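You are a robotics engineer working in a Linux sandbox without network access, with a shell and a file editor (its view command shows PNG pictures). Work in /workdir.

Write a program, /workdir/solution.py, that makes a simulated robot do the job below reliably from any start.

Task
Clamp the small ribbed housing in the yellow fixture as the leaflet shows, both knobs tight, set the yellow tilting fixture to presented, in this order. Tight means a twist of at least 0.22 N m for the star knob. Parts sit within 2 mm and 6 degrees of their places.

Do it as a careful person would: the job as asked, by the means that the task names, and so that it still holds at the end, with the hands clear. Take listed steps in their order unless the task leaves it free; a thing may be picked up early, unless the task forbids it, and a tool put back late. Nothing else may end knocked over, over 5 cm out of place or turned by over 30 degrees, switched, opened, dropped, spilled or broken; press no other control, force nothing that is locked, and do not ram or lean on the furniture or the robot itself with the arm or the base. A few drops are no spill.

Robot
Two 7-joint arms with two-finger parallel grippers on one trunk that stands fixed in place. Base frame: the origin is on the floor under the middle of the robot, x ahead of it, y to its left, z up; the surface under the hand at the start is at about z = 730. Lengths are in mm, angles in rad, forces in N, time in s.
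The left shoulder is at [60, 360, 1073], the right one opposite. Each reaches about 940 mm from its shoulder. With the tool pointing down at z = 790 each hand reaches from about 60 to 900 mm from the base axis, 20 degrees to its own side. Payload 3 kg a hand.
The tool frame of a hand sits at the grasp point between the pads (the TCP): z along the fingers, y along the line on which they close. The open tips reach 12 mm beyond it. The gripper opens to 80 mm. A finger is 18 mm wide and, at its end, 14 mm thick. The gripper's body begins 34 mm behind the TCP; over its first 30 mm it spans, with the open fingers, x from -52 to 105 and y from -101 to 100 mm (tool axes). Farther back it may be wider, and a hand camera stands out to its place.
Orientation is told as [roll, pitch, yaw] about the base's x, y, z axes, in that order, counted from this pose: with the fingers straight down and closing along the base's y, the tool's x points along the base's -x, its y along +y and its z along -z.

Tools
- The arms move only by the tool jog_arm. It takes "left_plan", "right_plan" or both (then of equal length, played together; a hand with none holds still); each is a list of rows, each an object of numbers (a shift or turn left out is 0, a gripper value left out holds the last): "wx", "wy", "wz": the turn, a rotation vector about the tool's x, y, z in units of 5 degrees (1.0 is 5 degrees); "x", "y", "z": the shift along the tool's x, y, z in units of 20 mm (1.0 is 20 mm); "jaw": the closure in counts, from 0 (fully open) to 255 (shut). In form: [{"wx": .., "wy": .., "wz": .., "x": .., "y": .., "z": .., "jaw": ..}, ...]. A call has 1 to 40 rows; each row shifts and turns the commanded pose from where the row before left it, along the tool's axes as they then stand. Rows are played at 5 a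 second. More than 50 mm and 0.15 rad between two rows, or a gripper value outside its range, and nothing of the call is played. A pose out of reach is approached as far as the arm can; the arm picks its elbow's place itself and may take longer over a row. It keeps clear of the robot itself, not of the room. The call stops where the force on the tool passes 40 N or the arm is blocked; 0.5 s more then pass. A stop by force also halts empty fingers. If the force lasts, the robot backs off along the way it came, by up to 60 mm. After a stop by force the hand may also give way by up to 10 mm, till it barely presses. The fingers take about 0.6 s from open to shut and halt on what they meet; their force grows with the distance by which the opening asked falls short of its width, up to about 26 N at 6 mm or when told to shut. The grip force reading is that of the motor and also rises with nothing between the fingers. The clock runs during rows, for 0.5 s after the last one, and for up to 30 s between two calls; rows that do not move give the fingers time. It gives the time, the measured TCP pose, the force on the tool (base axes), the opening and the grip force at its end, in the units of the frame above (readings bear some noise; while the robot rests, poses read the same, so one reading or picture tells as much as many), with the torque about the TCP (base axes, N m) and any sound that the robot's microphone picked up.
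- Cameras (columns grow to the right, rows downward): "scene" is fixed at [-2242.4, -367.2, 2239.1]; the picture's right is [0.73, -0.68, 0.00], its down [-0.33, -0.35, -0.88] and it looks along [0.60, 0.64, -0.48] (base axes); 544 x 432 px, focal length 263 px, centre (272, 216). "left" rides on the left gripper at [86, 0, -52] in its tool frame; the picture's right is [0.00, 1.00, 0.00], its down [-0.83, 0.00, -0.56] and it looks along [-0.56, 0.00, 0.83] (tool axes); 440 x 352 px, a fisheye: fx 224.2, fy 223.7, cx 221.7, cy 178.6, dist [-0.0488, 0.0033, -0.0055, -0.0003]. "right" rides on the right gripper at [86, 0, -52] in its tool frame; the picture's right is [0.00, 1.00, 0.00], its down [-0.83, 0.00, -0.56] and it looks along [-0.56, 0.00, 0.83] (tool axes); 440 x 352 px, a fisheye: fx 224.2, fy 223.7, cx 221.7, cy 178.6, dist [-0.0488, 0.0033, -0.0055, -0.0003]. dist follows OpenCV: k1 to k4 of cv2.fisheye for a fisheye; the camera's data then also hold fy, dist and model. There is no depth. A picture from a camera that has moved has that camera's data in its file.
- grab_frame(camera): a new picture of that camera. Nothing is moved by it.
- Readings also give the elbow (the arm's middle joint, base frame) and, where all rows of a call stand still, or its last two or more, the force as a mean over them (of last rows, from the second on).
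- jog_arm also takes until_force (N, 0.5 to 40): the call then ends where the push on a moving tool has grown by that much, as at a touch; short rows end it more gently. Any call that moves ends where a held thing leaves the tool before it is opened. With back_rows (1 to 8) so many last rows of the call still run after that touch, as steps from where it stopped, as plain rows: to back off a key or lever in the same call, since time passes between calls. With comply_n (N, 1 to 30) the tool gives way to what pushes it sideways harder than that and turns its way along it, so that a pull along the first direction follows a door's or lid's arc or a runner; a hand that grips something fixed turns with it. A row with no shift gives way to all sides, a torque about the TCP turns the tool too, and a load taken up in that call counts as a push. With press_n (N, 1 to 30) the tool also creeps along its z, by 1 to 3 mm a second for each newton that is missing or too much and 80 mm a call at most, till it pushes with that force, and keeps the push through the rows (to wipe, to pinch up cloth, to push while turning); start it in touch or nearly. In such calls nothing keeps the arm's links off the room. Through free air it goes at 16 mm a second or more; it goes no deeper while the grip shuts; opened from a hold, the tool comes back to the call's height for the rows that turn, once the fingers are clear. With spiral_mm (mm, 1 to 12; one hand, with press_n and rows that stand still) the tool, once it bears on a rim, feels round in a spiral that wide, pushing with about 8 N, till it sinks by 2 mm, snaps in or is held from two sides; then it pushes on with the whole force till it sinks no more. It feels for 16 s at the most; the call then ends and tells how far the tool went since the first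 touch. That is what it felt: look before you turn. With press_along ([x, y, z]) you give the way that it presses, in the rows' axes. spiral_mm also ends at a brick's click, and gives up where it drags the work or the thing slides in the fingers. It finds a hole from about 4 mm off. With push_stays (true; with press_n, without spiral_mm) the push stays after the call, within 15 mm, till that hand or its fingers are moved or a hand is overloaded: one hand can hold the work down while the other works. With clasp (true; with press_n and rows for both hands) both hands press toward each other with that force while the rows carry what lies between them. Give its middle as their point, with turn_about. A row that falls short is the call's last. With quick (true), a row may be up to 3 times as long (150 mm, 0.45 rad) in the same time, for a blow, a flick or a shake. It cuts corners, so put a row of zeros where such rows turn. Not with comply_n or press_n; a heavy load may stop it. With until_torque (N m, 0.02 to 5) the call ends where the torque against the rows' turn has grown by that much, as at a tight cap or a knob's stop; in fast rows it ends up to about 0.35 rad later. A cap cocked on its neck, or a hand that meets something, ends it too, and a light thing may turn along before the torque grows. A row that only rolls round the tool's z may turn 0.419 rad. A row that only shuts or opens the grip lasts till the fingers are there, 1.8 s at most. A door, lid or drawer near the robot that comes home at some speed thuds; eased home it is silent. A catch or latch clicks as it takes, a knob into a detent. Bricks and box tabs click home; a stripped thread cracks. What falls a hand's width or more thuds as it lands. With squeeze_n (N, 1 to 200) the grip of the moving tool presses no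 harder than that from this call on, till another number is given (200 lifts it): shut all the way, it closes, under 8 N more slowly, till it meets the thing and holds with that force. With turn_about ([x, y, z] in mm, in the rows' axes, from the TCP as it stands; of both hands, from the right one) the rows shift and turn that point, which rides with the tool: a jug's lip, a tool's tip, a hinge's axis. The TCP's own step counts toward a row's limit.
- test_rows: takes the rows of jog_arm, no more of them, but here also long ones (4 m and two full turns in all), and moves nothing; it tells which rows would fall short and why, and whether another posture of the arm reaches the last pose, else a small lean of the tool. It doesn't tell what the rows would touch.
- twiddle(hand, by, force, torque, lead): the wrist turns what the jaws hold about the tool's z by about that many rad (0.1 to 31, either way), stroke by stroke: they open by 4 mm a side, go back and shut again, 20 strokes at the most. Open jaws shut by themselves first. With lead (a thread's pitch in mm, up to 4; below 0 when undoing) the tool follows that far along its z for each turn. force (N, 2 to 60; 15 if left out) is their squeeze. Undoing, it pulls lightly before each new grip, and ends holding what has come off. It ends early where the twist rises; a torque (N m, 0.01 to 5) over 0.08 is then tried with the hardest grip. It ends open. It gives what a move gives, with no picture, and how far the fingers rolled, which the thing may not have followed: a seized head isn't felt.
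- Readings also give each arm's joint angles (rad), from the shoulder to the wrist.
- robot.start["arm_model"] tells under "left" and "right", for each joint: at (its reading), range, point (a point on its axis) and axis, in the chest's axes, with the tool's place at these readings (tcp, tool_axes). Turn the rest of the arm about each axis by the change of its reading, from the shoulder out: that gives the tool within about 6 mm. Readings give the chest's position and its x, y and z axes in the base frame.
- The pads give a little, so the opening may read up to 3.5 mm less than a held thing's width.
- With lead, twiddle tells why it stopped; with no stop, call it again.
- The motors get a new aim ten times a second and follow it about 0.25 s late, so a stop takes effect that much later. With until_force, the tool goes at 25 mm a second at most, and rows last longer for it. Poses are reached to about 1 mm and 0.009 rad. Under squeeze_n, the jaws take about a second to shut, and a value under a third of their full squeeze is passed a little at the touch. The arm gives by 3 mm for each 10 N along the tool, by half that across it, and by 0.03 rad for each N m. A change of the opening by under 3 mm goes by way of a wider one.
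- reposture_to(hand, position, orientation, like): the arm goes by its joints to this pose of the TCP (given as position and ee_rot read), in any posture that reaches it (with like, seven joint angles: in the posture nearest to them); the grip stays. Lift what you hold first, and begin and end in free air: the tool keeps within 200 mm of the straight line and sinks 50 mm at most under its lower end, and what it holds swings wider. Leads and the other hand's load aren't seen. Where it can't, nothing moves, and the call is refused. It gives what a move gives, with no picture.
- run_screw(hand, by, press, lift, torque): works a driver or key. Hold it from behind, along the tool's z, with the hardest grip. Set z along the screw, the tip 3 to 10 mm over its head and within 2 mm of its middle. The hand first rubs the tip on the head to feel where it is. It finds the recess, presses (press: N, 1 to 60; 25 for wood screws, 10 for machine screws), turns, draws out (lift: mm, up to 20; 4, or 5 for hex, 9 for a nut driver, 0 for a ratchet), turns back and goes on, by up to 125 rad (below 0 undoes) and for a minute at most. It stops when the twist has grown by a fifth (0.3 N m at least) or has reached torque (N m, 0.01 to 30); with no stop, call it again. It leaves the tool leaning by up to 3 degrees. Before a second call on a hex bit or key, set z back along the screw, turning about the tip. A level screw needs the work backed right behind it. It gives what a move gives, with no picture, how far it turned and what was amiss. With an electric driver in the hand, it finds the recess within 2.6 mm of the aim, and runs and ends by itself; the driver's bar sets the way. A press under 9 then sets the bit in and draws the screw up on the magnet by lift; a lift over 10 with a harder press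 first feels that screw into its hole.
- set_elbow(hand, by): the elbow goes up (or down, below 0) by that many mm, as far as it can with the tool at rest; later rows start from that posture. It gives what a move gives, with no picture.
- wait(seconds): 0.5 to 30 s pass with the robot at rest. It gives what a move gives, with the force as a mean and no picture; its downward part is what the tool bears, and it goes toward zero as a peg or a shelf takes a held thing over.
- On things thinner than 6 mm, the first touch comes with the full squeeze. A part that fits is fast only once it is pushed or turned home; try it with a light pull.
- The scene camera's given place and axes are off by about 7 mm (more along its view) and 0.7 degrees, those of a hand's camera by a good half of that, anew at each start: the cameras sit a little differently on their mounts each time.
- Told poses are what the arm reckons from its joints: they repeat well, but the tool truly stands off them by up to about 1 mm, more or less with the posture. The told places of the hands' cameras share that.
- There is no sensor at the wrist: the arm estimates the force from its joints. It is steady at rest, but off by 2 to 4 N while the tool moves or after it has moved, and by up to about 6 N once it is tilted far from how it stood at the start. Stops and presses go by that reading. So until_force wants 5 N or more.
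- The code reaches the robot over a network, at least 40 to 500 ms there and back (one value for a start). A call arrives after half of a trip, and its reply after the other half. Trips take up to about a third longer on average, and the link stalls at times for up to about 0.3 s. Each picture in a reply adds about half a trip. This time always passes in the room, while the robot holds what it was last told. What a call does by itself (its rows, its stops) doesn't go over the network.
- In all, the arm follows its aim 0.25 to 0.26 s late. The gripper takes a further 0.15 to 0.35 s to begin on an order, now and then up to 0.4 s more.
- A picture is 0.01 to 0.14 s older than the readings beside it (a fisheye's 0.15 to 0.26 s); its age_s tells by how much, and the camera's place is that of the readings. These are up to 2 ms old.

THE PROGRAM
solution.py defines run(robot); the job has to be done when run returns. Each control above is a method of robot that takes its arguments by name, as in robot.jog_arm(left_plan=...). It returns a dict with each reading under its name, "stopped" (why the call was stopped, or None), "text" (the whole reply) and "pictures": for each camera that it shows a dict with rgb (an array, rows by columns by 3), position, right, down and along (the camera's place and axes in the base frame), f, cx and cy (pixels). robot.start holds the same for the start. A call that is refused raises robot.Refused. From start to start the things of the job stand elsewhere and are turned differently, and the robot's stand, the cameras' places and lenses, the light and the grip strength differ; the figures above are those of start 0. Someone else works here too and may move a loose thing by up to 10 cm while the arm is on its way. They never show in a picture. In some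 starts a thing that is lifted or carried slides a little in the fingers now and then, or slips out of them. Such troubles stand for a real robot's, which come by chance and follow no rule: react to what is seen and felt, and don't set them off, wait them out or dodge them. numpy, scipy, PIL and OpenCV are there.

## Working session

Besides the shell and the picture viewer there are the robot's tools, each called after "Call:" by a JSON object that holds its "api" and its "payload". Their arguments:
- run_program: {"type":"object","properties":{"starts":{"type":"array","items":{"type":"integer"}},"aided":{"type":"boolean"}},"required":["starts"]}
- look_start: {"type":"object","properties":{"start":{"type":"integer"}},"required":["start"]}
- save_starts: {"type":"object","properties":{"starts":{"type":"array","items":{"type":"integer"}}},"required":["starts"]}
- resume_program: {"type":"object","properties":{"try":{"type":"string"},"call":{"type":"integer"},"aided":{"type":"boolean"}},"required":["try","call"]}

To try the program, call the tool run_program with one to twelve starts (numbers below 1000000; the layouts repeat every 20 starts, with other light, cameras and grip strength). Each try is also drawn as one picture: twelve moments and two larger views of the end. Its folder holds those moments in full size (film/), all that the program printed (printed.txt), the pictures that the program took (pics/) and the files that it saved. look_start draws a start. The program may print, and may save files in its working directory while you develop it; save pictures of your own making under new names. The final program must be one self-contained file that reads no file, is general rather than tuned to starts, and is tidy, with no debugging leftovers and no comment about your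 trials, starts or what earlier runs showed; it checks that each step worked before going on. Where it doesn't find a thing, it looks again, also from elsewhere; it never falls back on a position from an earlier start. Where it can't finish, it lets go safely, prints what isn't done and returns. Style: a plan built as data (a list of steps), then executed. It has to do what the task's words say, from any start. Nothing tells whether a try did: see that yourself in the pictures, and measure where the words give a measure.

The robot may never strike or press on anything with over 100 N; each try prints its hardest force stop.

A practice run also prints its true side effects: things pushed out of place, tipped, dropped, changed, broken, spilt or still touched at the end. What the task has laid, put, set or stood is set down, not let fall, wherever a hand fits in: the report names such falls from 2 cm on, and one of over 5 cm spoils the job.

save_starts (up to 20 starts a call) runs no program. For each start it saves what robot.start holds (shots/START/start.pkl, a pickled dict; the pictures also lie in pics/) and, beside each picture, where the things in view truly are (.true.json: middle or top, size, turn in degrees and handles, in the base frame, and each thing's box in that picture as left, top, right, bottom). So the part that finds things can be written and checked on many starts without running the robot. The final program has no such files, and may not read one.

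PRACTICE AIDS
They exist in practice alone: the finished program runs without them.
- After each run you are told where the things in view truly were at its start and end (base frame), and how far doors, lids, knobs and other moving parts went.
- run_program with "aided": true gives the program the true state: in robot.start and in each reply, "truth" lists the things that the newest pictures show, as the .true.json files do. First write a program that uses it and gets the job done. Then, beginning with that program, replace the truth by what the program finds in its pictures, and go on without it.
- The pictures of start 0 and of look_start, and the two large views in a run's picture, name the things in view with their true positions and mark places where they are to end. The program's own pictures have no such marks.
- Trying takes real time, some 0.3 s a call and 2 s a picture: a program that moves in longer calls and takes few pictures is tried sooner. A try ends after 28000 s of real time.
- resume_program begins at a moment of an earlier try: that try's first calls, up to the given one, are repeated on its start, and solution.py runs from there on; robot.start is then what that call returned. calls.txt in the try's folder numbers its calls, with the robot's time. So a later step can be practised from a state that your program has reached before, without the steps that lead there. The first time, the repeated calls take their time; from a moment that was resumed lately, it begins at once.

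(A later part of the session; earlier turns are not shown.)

```bash
cd /workdir/dev; cat src/10_base.py src/20_models.py src/25_parts.py
```

```text
"""Clamp the ribbed housing in the yellow tilting fixture, then tilt it to "presented".

The job is the list PLAN at the end of this file. Lengths are in mm and angles in
degrees; a pose is a 4x4 matrix in the base frame unless it is said otherwise.
"""
import functools
import itertools
import math
from collections import Counter, namedtuple

import cv2
import numpy as np
from scipy.spatial.transform import Rotation

TABLE = 730.0
LOOSE_HEIGHT = 48.0
UP = np.array([0.0, 0.0, 1.0])


class Trouble(Exception):
    """Something did not go as planned; the text says what."""


class Slip(Trouble):
    """A part has left the fingers."""


def succeeds(action, *arguments):
    """Whether an action goes through; a trouble is reported."""
    try:
        action(*arguments)
    except Trouble as trouble:
        print(f"  trouble: {trouble}")
        return False
    return True


# ---------------------------------------------------------------- geometry

def frame(at=(0, 0, 0), turn=(0, 0, 0)):
    """A pose from a position and a rotation vector."""
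    pose = np.eye(4)
    pose[:3, :3] = Rotation.from_rotvec(np.asarray(turn, float), degrees=True).as_matrix()
    pose[:3, 3] = at
    return pose


def flat(x, y, z, yaw=0.0):
    return frame((x, y, z), (0, 0, yaw))


def nudge(six):
    return frame(six[:3], six[3:6])


def inverse(pose):
    return np.linalg.inv(pose)


def apply(pose, points):
    return np.asarray(points, float) @ pose[:3, :3].T + pose[:3, 3]


def shifted(pose, by):
    return frame(by) @ pose


def raised(pose, height):
    return shifted(pose, height * UP)


def turn_of(pose):
    return Rotation.from_matrix(pose[:3, :3]).as_rotvec(degrees=True)


def yaw_of(pose):
    return math.degrees(math.atan2(pose[1, 0] - pose[0, 1], pose[0, 0] + pose[1, 1]))


def lean_of(pose):
    return math.degrees(math.acos(np.clip(pose[2, 2], -1, 1)))


def apart(a, b):
    """The distance and the angle between two poses."""
    step = inverse(a) @ b
    return np.linalg.norm(step[:3, 3]), np.linalg.norm(turn_of(step))


def distance_between(a, b):
    """How far apart two poses are as seen from above."""
    return np.linalg.norm(a[:2, 3] - b[:2, 3])


def wrapped(angle, period=360.0):
    return (angle + period / 2) % period - period / 2


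def unit(vectors):
    vectors = np.asarray(vectors, float)
    return vectors / np.maximum(np.linalg.norm(vectors, axis=-1, keepdims=True), 1e-9)


class Box:
    """A solid box, given by its extents in a frame; its upright edges may be rounded."""

    def __init__(self, x, y, z, corner=0.0, pose=np.eye(4)):
        self.extents, self.corner, self.pose = (x, y, z), corner, pose
        low, high = np.sort(np.array([x, y, z], float)).T
        self.half = (high - low) / 2
        self.middle = pose @ frame((low + high) / 2)
        self.into = inverse(self.middle)

    def at(self, pose):
        return Box(*self.extents, self.corner, pose @ self.pose)

    def distance(self, points):
        out = np.abs(apply(self.into, points)) - self.half
        x, y = out[..., 0] + self.corner, out[..., 1] + self.corner
        side = np.hypot(np.maximum(x, 0), np.maximum(y, 0)) + np.minimum(np.maximum(x, y), 0)
        side, top = side - self.corner, out[..., 2]
        return (np.hypot(np.maximum(side, 0), np.maximum(top, 0))
                + np.minimum(np.maximum(side, top), 0))

    def hides(self, eye, points, grown=0.0):
        """Which points the box hides from the eye."""
        start = apply(self.into, eye)
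        ray = apply(self.into, points) - start + 1e-9
        half = self.half + grown
        a, b = (-half - start) / ray, (half - start) / ray
        enter, leave = np.minimum(a, b).max(-1), np.maximum(a, b).min(-1)
        return (enter < leave) & (enter < 1) & (leave > 0)

    def balls(self, radius):
        """Rows (x, y, z, radius) of balls that fill the box."""
        radius = min(radius, self.half.min())
        axes = [np.linspace(-room, room, 1 + math.ceil(room / (0.7 * radius)))
                for room in self.half - radius]
        centres = apply(self.middle, list(itertools.product(*axes)))
        return np.c_[centres, np.full(len(centres), radius)]


def post(x, y, radius, z):
    return Box((x - radius, x + radius), (y - radius, y + radius), z, radius)


def placed(boxes, pose):
    return [box.at(pose) for box in boxes]


def circle(x, y, radius):
    """A closed outline, counter-clockwise; reversed, an outline stands for a hole."""
    angle = np.linspace(0, 2 * np.pi, 48, endpoint=False)
    return np.c_[x + radius * np.cos(angle), y + radius * np.sin(angle)]


def oblong(x, y, corner=0.01):
    ring = circle(0, 0, corner)
    quarters = [np.roll(ring, -12 * i, 0)[:13] for i in range(4)]
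    xs, ys = (x[1] - corner, x[0] + corner), (y[1] - corner, y[0] + corner)
    centres = [(xs[0], ys[0]), (xs[1], ys[0]), (xs[1], ys[1]), (xs[0], ys[1])]
    return np.vstack([quarter + centre for quarter, centre in zip(quarters, centres)])


def mirrored(upper):
    """A closed outline from its half with y > 0, listed from +x to -x."""
    upper = np.asarray(upper, float)
    return np.vstack([upper, upper[::-1] * [1, -1]])


class Edges:
    """Points on the rims of a model, with what is needed to find them in a picture.

    `cap` and `wall` are the normals of the two faces that meet in a rim. `tint` is the colour
    that the inside of an outline has more of than its outside; zero stands for any change.
    """

    def __init__(self, table):
        self.table = table
        self.points, self.along, self.cap, self.wall, self.tint = np.split(table, 5, axis=1)

    def __add__(self, other):
        return Edges(np.vstack([self.table, other.table]))

    def __getitem__(self, which):
        return Edges(self.table[which])

    def __len__(self):
        return len(self.table)

    def at(self, pose):
        directions = [column @ pose[:3, :3].T for column in (self.along, self.cap, self.wall)]
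        return Edges(np.hstack([apply(pose, self.points), *directions, self.tint]))


def rim(outline, z, cap=1, tint=(0, 0, 0), printed=False, spacing=2.0):
    """Edges along an outline: the top (cap 1) or bottom (cap -1) of a wall, or a printed line."""
    ring = np.vstack([outline, outline[:1]])
    run = np.r_[0, np.cumsum(np.linalg.norm(np.diff(ring, axis=0), axis=1))]
    count = max(12, round(run[-1] / spacing))
    where = (np.arange(count) + 0.5) * run[-1] / count

    def at(lengths):
        xy = [np.interp(lengths % run[-1], run, column) for column in ring.T]
        return np.c_[xy[0], xy[1], np.full(count, z)]

    along = unit(at(where + 0.6) - at(where - 0.6))
    wall = np.cross(along, UP) * (not printed)
    return Edges(np.c_[at(where), along, np.tile(cap * UP, (count, 1)), wall,
                       np.tile(tint, (count, 1))])


def prism(outline, bottom, top, **look):
    return rim(outline, top, 1, **look) + rim(outline, bottom, -1, **look)


# ---------------------------------------------------------------- the hand

POINTING_DOWN = frame(turn=(0, 180, 0))
CAMERA = frame((86.3, 0, -52.5), (0, -34.25, 0)) @ frame(turn=(0, 0, 90))
IMAGE_CIRCLE = 230.0
FAINT = 0.035
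FULLY_OPEN = 80.0


def fingers(width):
    """The two fingers in the tool's frame."""
    inner = width / 2
    return [box for side in (1, -1) for box in (
        Box((-9, 9), (side * inner, side * (inner + 14)), (-6, 12)),
        Box((-10, 10), (side * (inner + 3), side * (inner + 22)), (-20, -6)),
        Box((-11, 11), (side * (inner + 3), side * (inner + 27)), (-36, -20)))]


def palm():
    return [Box((-17, 17), (-102, 102), (-66, -34)), Box((-32, 32), (-102, 102), (-100, -60))]


def body_balls():
    """Balls that fill the hand without its fingers, and the wrist."""
    block = Box((-53, -24), (-16, 16), (-83, -44))
    camera = [Box((72, 107), (-16, 16), (-82, -37)), Box((20, 90), (-12, 12), (-100, -60))]
    wrist = [(0, 0, -135, 47), (-39, 39, -132, 26), (0, 0, -175, 49), (0, 0, -215, 52)]
    return np.vstack([box.balls(16) for box in palm() + camera] + [block.balls(9), wrist])


BODY_BALLS = body_balls()


@functools.cache
def hand_balls(width):
    return np.vstack([BODY_BALLS] + [box.balls(7) for box in fingers(width)])


# ---------------------------------------------------------------- the fixture
# Its frame lies on the table under the middle of the tilting axis; y runs along that axis.

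YELLOW = np.array([0.6, 0.4, -1.0])
WHITE = np.array([1.0, 1.0, 1.0]) / 3
PLATE_TOP, PAD_TOP, PIN_TOP, HEEL_TOP, STUD_TOP = 56.0, 60.0, 75.0, 104.0, 128.0
STUD_Y = 80.0
LEVER = frame((0, -153, 68))
LEVER_REST, LEVER_TRAVEL, LEVER_GRIP = 20.0, 40.0, 106.0


def lever(angle):
    """The lever's frame, z along its rod, when the plate is tilted by this angle."""
    return LEVER @ frame(turn=(0, LEVER_REST - angle, 0))


def tilted(angle):
    """Where the plate, and all that it carries, goes when it is tilted by this angle."""
    return lever(angle) @ inverse(lever(0))


def both_sides(make):
    return [box for side in (1, -1) for box in make(side)]


PLATE = Box((-52, 52), (-120, 120), (46, PLATE_TOP))
ON_PLATE = [post(0, 30, 5.5, (PAD_TOP, PIN_TOP)), post(0, -27, 8.5, (PAD_TOP, PIN_TOP)),
            Box((38, 51), (-22.5, 22.5), (PLATE_TOP, 66))] + both_sides(lambda side: [
                post(0, side * STUD_Y, 4.5, (PLATE_TOP, STUD_TOP)),
                Box((-18, 18), (side * 98, side * 120.5), (PLATE_TOP, 112)),
                Box((-11, 22), (-8, 8), (PLATE_TOP, 77), 5, flat(35, side * 65, 0, side * 53))])
STAND = [Box((-89, 65), (-166, 166), (0, 10)), Box((-16, 16), (-166, -133), (52, 84))] + both_sides(
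    lambda side: [Box((-46, 46), (side * 122, side * 135), (9, 45)),
                  Box((-28, 28), (side * 122, side * 135), (45, 91))])
WORK_ZONE = Box((-345, 330), (-385, 395), (-1, 1))
LEVER_PARTS = [post(0, 0, 6, (0, 72)), post(0, 0, 11, (71, 122))]


def plate_edges():
    bare = dict(tint=-YELLOW, spacing=2.0)
    edges = prism(oblong((-52, 52), (-120, 120)), 46.8, PLATE_TOP, tint=YELLOW, spacing=3.0)
    edges = edges[(edges.points[:, 0] < 50) | (np.abs(edges.points[:, 1]) > 88)]
    for x, y, radius in ((0, 30, 11.9), (0, -27, 14.9), (19, 0, 3.5), (-19, 0, 3.5)):
        edges += prism(circle(x, y, radius), PLATE_TOP - 0.3, PAD_TOP + 1, **bare)
    for x, y in itertools.product((38, -38), (110, -110)):
        edges += rim(circle(x, y, 3.9), PLATE_TOP + 0.7, printed=True, **bare)
    return edges + rim(oblong((-47.8, -39.7), (-19.5, 19.5)), PLATE_TOP + 0.2, printed=True, **bare)


PLATE_EDGES = plate_edges()
LABEL_EDGES = rim(oblong((-84.2, -63.4), (-155.6, 155.6)), 10.4, printed=True, tint=WHITE, spacing=5.0)
FIXTURE_EDGES = PLATE_EDGES + LABEL_EDGES
FIXTURE_BLOCKERS = ([Box((-51, 51), (-119, 119), (48, PLATE_TOP - 1))] + ON_PLATE + STAND[1:]
                    + placed(LEVER_PARTS, lever(0)))


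def fixture_boxes(pose):
    return placed([PLATE] + ON_PLATE + STAND + placed(LEVER_PARTS, lever(0)), pose)


# ---------------------------------------------------------------- the leaflets
# A leaflet stands as a tent; its frame lies under the middle of the foot of its printed face.

LEAFLET_HALF_WIDTH, LEAFLET_SLOPE = 210.0, 282.0
LEAFLET_FACE = frame(turn=(0, -70, 0))
LEAFLET_BACK = frame((188, 0, 0), (0, -110, 0))
LEAFLET_SIDES = (-LEAFLET_HALF_WIDTH, LEAFLET_HALF_WIDTH)
LEAFLET_EDGES = rim(oblong((0, LEAFLET_SLOPE), LEAFLET_SIDES), 0, printed=True, tint=WHITE, spacing=8.0)
LEAFLET = [Box((0, LEAFLET_SLOPE), LEAFLET_SIDES, (-3, 3), pose=LEAFLET_FACE),
           Box((0, LEAFLET_SLOPE), LEAFLET_SIDES, (-3, 3), pose=LEAFLET_BACK)]


# ---------------------------------------------------------------- the loose parts
# A part's frame lies in the middle of its underside, with x along its length.

# `walls` hide some of the edges, `boxes` enclose the part, and `touches` are points on its top.
# A part that has fallen over is a kind of its own, of the same name, with a `righting`.
Kind = namedtuple("Kind", "name height period edges walls boxes grip_height grips touches look righting",
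                  defaults=[None])
# The part is set down turned by a rotation vector. The jaws then go to their `opening`, and the
# hand through the (y, z) shifts of `shove`, so that a finger tips the part over.
Righting = namedtuple("Righting", "turn opening shove", defaults=[None, ()])
# The least score of a kind's outline; the ranges of its brightness and yellowness against the table.
Look = namedtuple("Look", "score shade yellow")
# A grip that is not `square` serves only to bring a part out of a tight place.
Grip = namedtuple("Grip", "x yaw width square")
Thing = namedtuple("Thing", "kind pose")


def merged(*outlines, without=()):
    """The outline round several shapes, with some others cut away."""
    canvas = np.zeros((1400, 1400), np.uint8)
    for value, shapes in ((1, outlines), (0, without)):
        for shape in shapes:
            cv2.fillPoly(canvas, [np.round(shape * 10 + 700).astype(np.int32)], value)
    contour = max(cv2.findContours(canvas, cv2.RETR_EXTERNAL, cv2.CHAIN_APPROX_NONE)[0], key=len)
    return (contour[::-4, 0] - 700) / 10


def hull(*outlines):
    return cv2.convexHull(np.vstack(outlines).astype(np.float32))[:, 0].astype(float)


def housing():
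    """Open side up; +x is the end with the big bore."""
    holes = [(x, side * y) for x, y in ((-14, 22.5), (40, 21.5)) for side in (1, -1)]
    bosses = [circle(x, y, 5.8) for x, y in holes]
    tabs = mirrored([(61, 11.7), (50, 13.6), (-50, 13.6), (-61, 11.7)])
    outside = merged(hull(circle(-30, 0, 25), circle(27, 0, 28.3)), tabs)
    inside = merged(hull(circle(-30, 0, 19), circle(27, 0, 22.5)), without=bosses)
    edges = rim(outside, 44) + rim(inside[::-1], 44)
    for x, y in holes:
        edges += rim(circle(x, y, 2.3)[::-1], 44)
    for x, bore, boss in ((27, 9, 16), (-30, 6, 13)):
        edges += rim(circle(x, 0, bore)[::-1], 11) + rim(circle(x, 0, boss), 11)
    walls = both_sides(lambda side: [Box((-45, 45), (side * 20, side * 26), (11, 43)),
                                     Box((side * 47, side * 58), (-22, 22), (11, 43))])
    boxes = [Box((-55, 55), (-28, 28), (0, 44), 24), Box((-61, 61), (-13, 13), (30, 44))]
    grips = [Grip(0, 0, 55, True), Grip(0, 180, 55, True)]
    grips += [Grip(x, yaw, 12, False) for x in (55, -55) for yaw in (90, 270)]
    touches = [(55, 0, 44), (-55, 0, 44), (0, 23.5, 44), (0, -23.5, 44)]
    return Kind("housing", 44, 360, edges, walls, boxes, 33, grips, touches,
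                Look(0.48, (0.5, 9), (-9, 0.35)))


def strap():
    edges = prism(oblong((-29.65, 29.65), (-10.9, 10.9), 4.1), 0.9, 9.1, spacing=1.5)
    edges += prism(circle(0, 0, 4.45)[::-1], 0.9, 9.1, spacing=1.5)
    walls = both_sides(lambda side: [Box((-27, 27), (side * 4.8, side * 10), (1.4, 8.6)),
                                     Box((side * 4.8, side * 28), (-9, 9), (1.4, 8.6))])
    grips = []
    for yaw in range(0, 360, 15):
        along, across, _ = apply(flat(0, 0, 0, -yaw), edges.points).T
        grips.append(Grip(0, yaw, round(2 * across[np.abs(along) < 10].max()), yaw % 180 == 0))
    touches = list(itertools.product((22, 11, -11, -22), (4, -4), [10]))
    return Kind("strap", 10, 180, edges, walls, [Box((-30, 30), (-11, 11), (0, 10), 4)], 9, grips, touches,
                Look(0.55, (0.5, 9), (0.2, 9)))


def knob():
    angle = np.linspace(0, 2 * np.pi, 180, endpoint=False)
    radius = 16.35 - 1.77 * np.cos(6 * angle) - 0.2 * np.cos(12 * angle)
    star = np.c_[radius * np.cos(angle), radius * np.sin(angle)]
    edges = prism(star, 8.9, 21, spacing=1.2) + rim(circle(0, 0, 4.1)[::-1], 21, spacing=1.0)
    edges += rim(circle(0, 0, 8), 0, -1, spacing=1.2) + rim(circle(0, 0, 4.1)[::-1], 0, -1, spacing=1.2)
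    grips = [Grip(0, yaw, 34, True) for yaw in range(0, 360, 10)]
    walls = [Box((-14.5, 14.5), (-6, 6), (9.4, 20.5), pose=flat(0, 0, 0, yaw)) for yaw in (30, 90, 150)]
    walls += [Box((-5.2, 5.2), (-5.2, 5.2), (0.5, 10))]
    touches = [(*point, 21) for point in circle(0, 0, 10)[::4]]
    return Kind("knob", 21, 60, edges, walls, [post(0, 0, 17.5, (0, 21))], 17, grips, touches,
                Look(0.47, (0, 0.85), (-9, 0.3)))


HOUSING, STRAP, KNOB = housing(), strap(), knob()
STOCK = {HOUSING.name: 1, STRAP.name: 2, KNOB.name: 2}


def radius_of(kind):
    return np.linalg.norm(kind.edges.points[:, :2], axis=1).max()


def resting(kind, turn):
    """A part's pose when it is turned and then lowered on to the table, its grip over the origin."""
    x, y, _ = apply(turn, (0, 0, kind.grip_height))
    return frame((-x, -y, -apply(turn, kind.edges.points)[:, 2].min())) @ turn


def fallen(kind, turn, period, grip_height, grips, touches, righting):
    pose = resting(kind, turn)
    edges = kind.edges.at(pose)
    return Kind(kind.name, edges.points[:, 2].max(), period, edges, placed(kind.walls, pose),
                placed(kind.boxes, pose), grip_height, grips, apply(pose, touches), kind.look, righting)


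def fallen_kinds():
    """The other ways in which each part can come to rest."""
    def across(width, yaws=(0, 180)):
        return [Grip(0, yaw, width, True) for yaw in yaws]

    underside = rim(hull(circle(-30, 0, 25), circle(27, 0, 28.3)), 0, -1)
    underside += rim(circle(27, 0, 9)[::-1], 0, -1) + rim(circle(-30, 0, 6)[::-1], 0, -1)
    case = HOUSING._replace(edges=HOUSING.edges + underside, grip_height=22, walls=[
        *HOUSING.walls, Box((-45, 45), (-20, 20), (1, 10))])
    kinds = [fallen(case, frame(turn=(90, 0, 0)) @ flat(0, 0, 0, yaw + side * 3.3), 360, 47, across(44),
                    [(x, side * 26.6, 22) for x in (-20, 0, 20)], Righting((-42, 0, 0), 60, [(45, 0)]))
             for side, yaw in ((1, 0), (-1, 180))]
    kinds.append(fallen(STRAP._replace(grip_height=5), frame(turn=(90, 0, 0)), 180, 15, across(10),
                        [(x, 11, 5) for x in (-20, -10, 10, 20)], Righting((0, 0, 0), 80, [(35, 8), (42, 12), (52, 12)])))
    for yaw in range(0, 60, 15):
        rolled, top = flat(0, 0, 0, yaw), KNOB.touches
        side = apply(inverse(rolled), [(-15.5, y, 15) for y in (-4, 0, 4)])
        kinds.append(fallen(KNOB, frame(turn=(0, 41, 0)) @ rolled, 360, 17, across(34), top, Righting((0, -41, 0))))
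        kinds.append(fallen(KNOB, frame(turn=(0, 90, 0)) @ rolled, 360, 17, across(34), side, Righting((0, -70, 0))))
    under = [(*point, 8.9) for point in circle(0, 0, 12)[4::8]]
    return kinds + [fallen(KNOB, POINTING_DOWN, 60, 9, across(34, range(0, 360, 60)), under, Righting((0, -74, 0)))]


KINDS = [HOUSING, STRAP, KNOB, *fallen_kinds()]

# A seat is a part's place in the fixture's frame. `turns` are the yaws that the part may have
# there; `lead` is how far above it the part first meets its pin or stud.
Seat = namedtuple("Seat", "name kind place turns lead")
KNOB_TIGHT, KNOB_STARTED, THREAD_PITCH = HEEL_TOP + STRAP.height, STUD_TOP - 7, 1.25
ON_PINS = Seat("the housing", HOUSING, (0, 0, PAD_TOP), (-90,), PIN_TOP - PAD_TOP)
LEFT_STRAP, RIGHT_STRAP = (
    Seat(f"the {side} strap", STRAP, (0, y, HEEL_TOP), (-90, 90), STUD_TOP - HEEL_TOP)
    for side, y in (("left", STUD_Y), ("right", -STUD_Y)))
LEFT_KNOB, RIGHT_KNOB = (
    Seat(f"the {side} knob", KNOB, (0, y, KNOB_STARTED), range(0, 360, 15), STUD_TOP - KNOB_STARTED)
    for side, y in (("left", STUD_Y), ("right", -STUD_Y)))


def boxes_of(things):
    return [box for thing in things for box in placed(thing.kind.boxes, thing.pose)]
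```

```bash
cd /workdir/dev; cat src/30_view.py src/40_find.py
```

```text
# ---------------------------------------------------------------- pictures

def edge_directions(colours):
    """For each cell, the direction of its edge as a doubled angle; shorter for a faint edge."""
    smooth = cv2.GaussianBlur(np.sqrt(np.maximum(colours, 0)), (0, 0), 0.6)
    dx, dy = np.gradient(smooth, axis=(0, 1))
    xx, yy, xy = (dx * dx).mean(-1), (dy * dy).mean(-1), (dx * dy).mean(-1)
    return np.stack([xx - yy, 2 * xy], axis=-1) / (xx + yy + 0.015 ** 2)[..., None]


class View:
    """One picture of a hand's fisheye camera."""

    def __init__(self, picture, arm, width):
        self.arm, self.width = arm, width
        self.focal = np.array([picture["f"], picture["fy"]], float)
        self.centre = np.array([picture["cx"], picture["cy"]], float) - 0.5
        self.distortion = np.r_[np.asarray(picture["dist"], float)[::-1], 1.0]
        axes = np.array([picture["right"], picture["down"], picture["along"]], float).T
        self.told = frame(picture["position"], Rotation.from_matrix(axes).as_rotvec(degrees=True))
        self.tool = self.told @ inverse(CAMERA)
        self.hand = placed(palm() + fingers(width), self.tool)
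        rgb = cv2.GaussianBlur(np.asarray(picture["rgb"], np.float32), (0, 0), 0.7)
        self.size = np.array(rgb.shape[1::-1])
        table_grey = np.median(rgb[40:200:4, 90:350:4].reshape(-1, 3), axis=0)
        self.rgb = rgb / max(table_grey.mean(), 20.0)
        self.directions = cv2.GaussianBlur(edge_directions(self.rgb), (0, 0), 2.0)

    @property
    def camera(self):
        return self.told @ self.arm.mount

    def pixels(self, local):
        """Where points given in the camera's axes appear."""
        off_axis = np.hypot(local[..., 0], local[..., 1]) + 1e-9
        angle = np.minimum(np.arctan2(off_axis, local[..., 2]), 1.3)
        bent = angle * np.polyval(self.distortion, angle ** 2)
        return local[..., :2] * (bent / off_axis)[..., None] * self.focal + self.centre

    def project(self, points):
        return self.pixels(apply(inverse(self.camera), points))

    def shows(self, points, blockers=(), border=4):
        """Which points are in the picture and hidden by neither the hand nor a blocker."""
        pixels = self.project(points)
        seen = np.all((pixels > border) & (pixels < self.size - 1 - border), axis=-1)
        seen &= np.linalg.norm(pixels - self.centre, axis=-1) < IMAGE_CIRCLE - border
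        eye = self.camera[:3, 3]
        for box in itertools.chain(self.hand, blockers):
            seen[seen] = ~box.hides(eye, points[seen])
        return seen

    def colours(self, pixels):
        pixels = pixels.astype(np.float32)
        return cv2.remap(self.rgb, pixels[..., 0], pixels[..., 1], cv2.INTER_LINEAR,
                         borderMode=cv2.BORDER_REPLICATE)

    def facing(self, edges, pose, blockers=()):
        """Those edges of a model at a pose that this picture can show."""
        toward = unit(apply(inverse(pose), self.camera[:3, 3]) - edges.points)
        cap, wall = np.sum(edges.cap * toward, axis=1) > 0.1, np.sum(edges.wall * toward, axis=1) > 0
        edges = edges[np.where(edges.tint.any(axis=1), cap ^ wall, cap | wall)]
        return edges[self.shows(apply(pose, edges.points), blockers)]

    def agreement(self, edges, poses):
        """How well a model's edges run along the picture's, for many poses in the camera's axes."""
        turns, shifts = poses[:, :3, :3].transpose(0, 2, 1), poses[:, None, :3, 3]
        here, ahead = (self.pixels(points @ turns + shifts)
                       for points in (edges.points, edges.points + 0.3 * edges.along))
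        right, down = np.moveaxis(unit(ahead - here), -1, 0)
        seen = cv2.remap(self.directions, here.astype(np.float32), None, cv2.INTER_LINEAR)
        return np.sum(seen[..., 0] * (right ** 2 - down ** 2) - seen[..., 1] * 2 * right * down, 1)

    def trace(self, edges, to_camera):
        """The edges' pixels and their unit normals in the picture, which point inward."""
        here = self.pixels(apply(to_camera, edges.points))
        along = unit(self.pixels(apply(to_camera, edges.points + 0.3 * edges.along)) - here)
        return here, along[:, ::-1] * [1, -1]

    def contrast(self, edges, here, inward, offsets):
        """How sharply the colour changes across each edge, at these offsets from it."""
        line = here[:, None] + offsets[:, None] * inward[:, None]
        across, along = 0.75 * inward[:, None], inward[:, None, ::-1] * [1, -1]
        ahead, behind = (sum(self.colours(line + sign * across + k * along) for k in (-1, 0, 1)) / 3
                         for sign in (1, -1))
        change = (ahead - behind) / np.sqrt((ahead + behind).mean(-1, keepdims=True) / 2 + 0.05)
        tinted = np.maximum(np.sum(change * edges.tint[:, None], axis=-1), 0)
        plain = np.sqrt(np.mean(change ** 2, axis=-1))
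        return np.where(edges.tint.any(axis=1)[:, None], tinted, plain)

    def find(self, edges, to_camera, reach):
        """For each edge the nearby pixel that matches best, its normal, and a weight."""
        here, inward = self.trace(edges, to_camera)
        offsets = np.arange(-reach - 0.5, reach + 0.6, 0.5)
        strength = self.contrast(edges, here, inward, offsets)
        before, at, after = strength[:, :-2], strength[:, 1:-1], strength[:, 2:]
        merit = np.where((at > before) & (at >= after), at / (at + 4 * FAINT), 0)
        merit = merit * np.exp(-(offsets[1:-1] / reach) ** 2)
        best = np.arange(len(edges)), merit.argmax(axis=1)
        bend = np.maximum(2 * at[best] - before[best] - after[best], 1e-9)
        offset = offsets[1:-1][best[1]] + np.clip((after - before)[best] / bend / 4, -0.3, 0.3)
        weight = (merit[best] > 0) * at[best] ** 2 / (at[best] ** 2 + FAINT ** 2)
        return here + offset[:, None] * inward, inward, weight


Fit = namedtuple("Fit", "values support count")
PLAINLY_SEEN = 0.4


def fit_edges(sights, to_camera, spread, reaches=(6, 4, 3, 2, 2), start=None):
    """Adjust parameters till a model's edges lie on those in the pictures.

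    `sights` pairs views with the edges that they show; `to_camera(values, view)` gives the
    model's pose in a view's camera; `spread` tells how far each value may be from zero.
    The result's support is the share of the edges that were found where they belong.
    """
    spread = np.asarray(spread, float)
    values = np.zeros(len(spread)) if start is None else np.array(start, float)
    sights = [(view, edges) for view, edges in sights if len(edges)]
    if not sights:
        return Fit(values, 0.0, 0)
    for reach in reaches:
        found = [view.find(edges, to_camera(values, view), reach) for view, edges in sights]
        target, inward, weight = (np.concatenate(column) for column in zip(*found))

        def misses(trial):
            pixels = [view.pixels(apply(to_camera(trial, view), edges.points))
                      for view, edges in sights]
            return np.sum((np.concatenate(pixels) - target) * inward, axis=1)

        miss = misses(values)
        slope = np.stack([(misses(values + step) - miss) / 0.02
                          for step in 0.02 * np.eye(len(values))], axis=1)
        change = np.zeros(len(values))
        for _ in range(6):
            trust = weight / (1 + ((miss + slope @ change) / (0.25 * reach)) ** 2) ** 2
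            change = -np.linalg.solve(slope.T * trust @ slope + np.diag(spread ** -2.0),
                                      slope.T * trust @ miss + values / spread ** 2)
        values = values + change
    support = np.mean(weight * np.exp(-(misses(values) / 0.8) ** 2))
    return Fit(values, support, len(weight))


# ---------------------------------------------------------------- finding things

class Chart:
    """A level grid on which several pictures are redrawn as if seen from straight above."""

    def __init__(self, x, y, cell):
        self.cell = cell
        self.xs, self.ys = np.arange(*x, cell), np.arange(*y, cell)

    @classmethod
    def around(cls, place, reach, cell):
        return cls(*((middle - reach, middle + reach) for middle in place[:2, 3]), cell)

    def points(self, z):
        return np.stack(np.broadcast_arrays(self.xs[:, None], self.ys, z), axis=-1)

    def blend(self, views, z, feature, blockers=()):
        """The mean of a feature of the pictures at a height; nearer views count more."""
        points, total, weights = self.points(z), 0.0, 0.0
        for view in views:
            seen = cv2.erode(view.shows(points, blockers).astype(np.uint8), np.ones((3, 3)))
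            ray = view.camera[:3, 3] - points
            weight = seen * (ray[..., 2] / np.sum(ray ** 2, axis=-1)) ** 4
            total = total + weight[..., None] * feature(view.colours(view.project(points)))
            weights = weights + weight
        return (total / np.maximum(weights, 1e-30)[..., None]).astype(np.float32), weights > 0

    def peaks(self, field, stencil, yaws, count, spacing):
        """The best places (score, x, y, yaw) of a stencil, given by yaw as points and weights."""
        scores = []
        for yaw in yaws:
            points, weights = stencil(yaw)
            cells = np.round(points[:, :2] / self.cell).astype(int)
            reach = np.abs(cells).max(axis=0)
            kernel = np.zeros((*(2 * reach + 1), field.shape[2]), np.float32)
            np.add.at(kernel, tuple((cells + reach).T), weights)
            scores.append(sum(cv2.filter2D(field[..., c], -1, kernel[..., c],
                                           borderType=cv2.BORDER_CONSTANT)
                              for c in range(field.shape[2])))
        best, which = np.max(scores, axis=0), np.argmax(scores, axis=0)
        found = []
        for _ in range(count):
            i, j = np.unravel_index(best.argmax(), best.shape)
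            found.append((best[i, j], self.xs[i], self.ys[j], yaws[which[i, j]]))
            best[np.hypot(self.xs[:, None] - self.xs[i], self.ys - self.ys[j]) < spacing] = -np.inf
        return found


def patches(*areas):
    """A stencil from rectangles (x, y, weight); each adds its mean times its weight."""
    grids = [Chart(x, y, 1.5).points(0).reshape(-1, 3) for x, y, _ in areas]
    weights = np.concatenate([np.full(len(grid), area[2] / len(grid))
                              for grid, area in zip(grids, areas)])
    return lambda yaw: (apply(flat(0, 0, 0, yaw), np.vstack(grids)), weights[:, None])


def yellowness(colours):
    share = (colours @ YELLOW) / (colours.mean(axis=-1) + 0.1)
    return np.clip((share[..., None] - 0.2) / 0.25, 0, 1)


def brightness(colours):
    return np.log(colours[..., :1] + 0.05)


def spot_fixture(views):
    """The fixture's rough pose, from its yellow plate, or None."""
    chart = Chart((200, 1000), (-700, 700), 4.0)
    field, _ = chart.blend(views, TABLE + PLATE_TOP, yellowness)
    plate = patches(((-52, 52), (-120, 120), 1), ((-76, -56), (-120, 120), -0.5),
                    ((56, 76), (-120, 120), -0.25), ((-50, -25), (124, 144), -0.125),
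                    ((-50, -25), (-144, -124), -0.125))
    score, x, y, yaw = chart.peaks(field, plate, np.arange(-45, 46, 3), 1, 0)[0]
    return flat(x, y, TABLE, yaw) if score > 0.4 else None


def fit_cameras(views, fixture):
    """How one arm's camera sits on its mount, and where the fixture is, from views of it."""
    def fitted(pose):
        mount = np.eye(4)
        for _ in range(2):
            blockers = placed(FIXTURE_BLOCKERS, pose)
            sights = [(view, view.facing(FIXTURE_EDGES, pose, blockers)) for view in views]
            fit = fit_edges(
                sights, lambda v, view: inverse(view.told @ nudge(v)) @ pose @ flat(*v[6:]),
                (4, 4, 4, 0.5, 0.5, 0.5, 10, 10, 0.5, 3), (12, 9, 6, 4, 3, 2, 2),
                np.r_[mount[:3, 3], turn_of(mount), np.zeros(4)])
            mount, found = nudge(fit.values), pose @ flat(*fit.values[6:])
            pose = flat(*found[:2, 3], TABLE, yaw_of(found))
        return mount, found, fit.support

    guesses = [flat(*(fixture[:2, 3] + shift), TABLE, yaw_of(fixture))
               for shift in ((0, 0), (6, 6), (-6, 6), (6, -6), (-6, -6))]
    return max(map(fitted, guesses), key=lambda result: result[2])


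def fit_on_table(views, edges, pose, blockers, spread, reaches, within=np.eye(4)):
    """Shift and turn a thing on the table till it fits the pictures. Returns pose and fit."""
    def moved(values):
        return flat(*(pose[:3, 3] + [*values[:2], 0]), values[2]) @ frame(turn=turn_of(pose))

    sights = [(view, view.facing(edges, pose @ within, blockers)) for view in views]
    fit = fit_edges(sights, lambda values, view: inverse(view.camera) @ moved(values) @ within,
                    spread, reaches)
    return moved(fit.values), fit


def spot_leaflets(views, fixture):
    """The poses of the leaflets, from the feet of their bright faces."""
    chart = Chart((450, 1120), (-1000, 700), 4.0)
    blockers = fixture_boxes(fixture)
    field, seen = chart.blend(views, TABLE, brightness, blockers)
    table = np.median(field[seen & (np.linalg.norm(chart.points(TABLE) - fixture[:3, 3], axis=-1) < 280)])
    field = np.clip((field - table - 0.15) / 0.12, -1, 1) * seen[..., None]
    width = LEAFLET_HALF_WIDTH
    foot = patches(((2, 24), (-width, width), 0.25), ((24, 120), (-width, width), 0.25),
                   ((-24, -2), (-width, width), -0.4),
                   ((2, 24), (width, width + 50), -0.05), ((2, 24), (-width - 50, -width), -0.05))
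    found = []
    for score, x, y, yaw in chart.peaks(field, foot, np.arange(-30, 31, 2), 3, 1.8 * width):
        pose, fit = fit_on_table(views, LEAFLET_EDGES, flat(x, y, TABLE, yaw), blockers, (10, 20, 2),
                                 (12, 9, 6, 4, 3), LEAFLET_FACE)
        if score > 0.58:
            found.append(pose)
    return found


def outline_stencil(edges):
    def stencil(yaw):
        turn = flat(0, 0, 0, yaw)
        along = apply(turn, edges.along)
        weights = np.c_[along[:, 1] ** 2 - along[:, 0] ** 2, -2 * along[:, 0] * along[:, 1]]
        return apply(turn, edges.points), weights / len(edges)
    return stencil


def has_its_colour(view, kind, pose):
    """Whether the top of what lies at a pose has a kind's colour, as against the table round it."""
    top, table = (np.median(view.colours(view.project(apply(pose, points))[None])[0], axis=0)
                  for points in (kind.touches, [(*point, 0) for point in circle(0, 0, 45)]))
    ratio = top / np.maximum(table, 0.01)
    shade, yellow = ratio.mean(), ratio @ YELLOW / max(ratio.mean(), 0.01)
    return all(low < value < high for value, (low, high) in zip((shade, yellow), kind.look[1:]))


def spot_parts(views, kind, chart, blockers):
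    """The parts of a kind that lie on the table in these pictures, the clearest first."""
    heights = kind.edges.points[:, 2]
    field, _ = chart.blend(views, TABLE + heights.max(), edge_directions, blockers)
    stencil = outline_stencil(kind.edges[heights == heights.max()])
    found = []
    for score, x, y, yaw in chart.peaks(field, stencil, np.arange(0, kind.period, 6), 5, 30):
        pose = flat(x, y, TABLE, yaw)
        showing = [view for view in views if view.shows(raised(pose, kind.height)[None, :3, 3], blockers)[0]]
        nearest = sorted(showing, key=lambda view: apart(view.camera, pose)[0])[:3]
        if score > kind.look.score and any(has_its_colour(view, kind, pose) for view in nearest):
            close = apart(nearest[0].camera, pose)[0] < 240
            pose, _ = fit_on_table(nearest, kind.edges, pose, blockers + placed(kind.walls, pose),
                                   (2, 2, 4), (6, 4, 3, 2, 2) if close else (3, 2, 2))
            found.append(Thing(kind, pose))
    return found


def strangers(views, chart, fixture, known, size):
    """Points round the fixture where the pictures show something of a size that is not known."""
    def edginess(colours):
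        return np.linalg.norm(edge_directions(colours), axis=-1, keepdims=True) ** 4

    grown = [Box(*((-half, half) for half in box.half + 6), pose=box.middle) for box in known]
    field, _ = chart.blend(views, TABLE, edginess, grown)
    field[WORK_ZONE.at(fixture).distance(chart.points(TABLE)) > 0] = 0
    window = patches(*(((-half, half), (-half, half), half / size / 3)
                       for half in (0.75 * size, size, 1.25 * size)))
    return [np.array([x, y, TABLE]) for score, x, y, _ in chart.peaks(field, window, [0], 3, 2 * size)
            if score > 0.05]


def fit_part(views, kind, pose, blockers):
    """A part's pose on the table, and how much of it the pictures bear out beyond chance."""
    for reaches in ((6, 4, 3), (3, 2, 2)):
        pose, fit = fit_on_table(views, kind.edges, pose, blockers + placed(kind.walls, pose),
                                 (3, 3, 5), reaches)
    return pose, fit


def identify(views, name, spot, blockers):
    """The part of a name that lies at a spot, whichever way up, or None."""
    found = []
    for kind in (kind for kind in KINDS if kind.name == name):
        radius = radius_of(kind)
        reach = 3 * round(4 + radius / 6)
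        shifts = np.array([frame(point) for point in
                           Chart(*[(-reach, reach + 1)] * 2, 3.0).points(0).reshape(-1, 3)])
        guesses = []
        for yaw in np.arange(0, kind.period, 240 / radius):
            pose, scores = flat(*spot, yaw), np.zeros(len(shifts))
            for view in views:
                edges = view.facing(kind.edges[::3], pose, blockers + placed(kind.walls, pose))
                if len(edges):
                    scores += view.agreement(edges, inverse(view.camera) @ shifts @ pose)
            guesses.append((scores.max(), shifts[scores.argmax()] @ pose))
        for _, guess in sorted(guesses, key=lambda guess: guess[0])[-3:]:
            pose, fit = fit_part(views, kind, guess, blockers)
            if fit.support > PLAINLY_SEEN and any(has_its_colour(view, kind, pose) for view in views):
                found.append(((fit.support - 0.2) * fit.count, Thing(kind, pose)))
    return max(found, key=lambda entry: entry[0], default=(0, None))[1]


def fit_near(view, edges, pose, blockers, spread, reaches=(6, 4, 3, 2, 2)):
    """Move a model a little, in its own axes, till it fits a picture. Returns pose and fit."""
    camera = inverse(view.camera)
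    fit = fit_edges([(view, view.facing(edges, pose, blockers))],
                    lambda values, _: camera @ pose @ nudge(values), spread, reaches)
    return pose @ nudge(fit.values), fit


def tilt_seen(views, fixture):
    """By how many degrees the fixture's plate is tilted."""
    def fitted(guess):
        sights = [(view, view.facing(PLATE_EDGES, fixture @ tilted(guess))) for view in views]
        fit = fit_edges(sights, lambda v, view: inverse(view.camera) @ fixture @ tilted(guess + v[0]) @ frame(v[1:]),
                        (4, 1, 1, 0.5))
        return fit.support, guess + fit.values[0]

    return max(map(fitted, np.arange(0, LEVER_TRAVEL + 1, 5)))[1]


SLIDES = np.array([(x, y, z, 0, pitch, 0) for x in np.arange(-12, 12.1, 1.5) for y in (-1, 0, 1)
                   for z in np.arange(-3, 15.1, 1.5) for pitch in (-4, 0, 4)])
SLIDE_POSES = np.array([nudge(slide) for slide in SLIDES])


def fit_in_hand(view, kind, held):
    """A held part's pose in the tool's frame, and its fit; it may have slid since it was `held`.

    One picture tells depth poorly, so the part keeps its depth unless it has plainly moved.
    """
    camera = inverse(CAMERA @ view.arm.mount)
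    spin = 15 if kind.name == KNOB.name else 2

    def shown(values):
        pose = view.tool @ nudge(values) @ held
        return view.facing(kind.edges, pose, placed(kind.walls, pose))

    def fitted(values, spread):
        for reaches in ((6, 4, 3), (3, 2, 2)):
            fit = fit_edges([(view, shown(values))], lambda v, _: camera @ nudge(v) @ held,
                            spread, reaches, values)
            values = fit.values
        return fit

    scores = view.agreement(shown(np.zeros(6)), camera @ SLIDE_POSES @ held)
    slid = []
    for _ in range(4):
        slide = SLIDES[scores.argmax()]
        slid.append(fitted(slide, (6, 1.5, 6, 1.5, 2, spin)))
        scores[np.linalg.norm((SLIDES - slide) * [1, 1, 1, 0, 0.5, 0], axis=1) < 3.5] = -np.inf
    fit = max(slid, key=lambda fit: fit.support * fit.count)
    kept = fitted(np.zeros(6), (2, 1.5, 0.1, 1, 0.7, spin))
    if abs(kept.values[0]) < 3 and kept.support * kept.count > 0.85 * fit.support * fit.count:
        fit = kept
    return nudge(fit.values) @ held, fit
```

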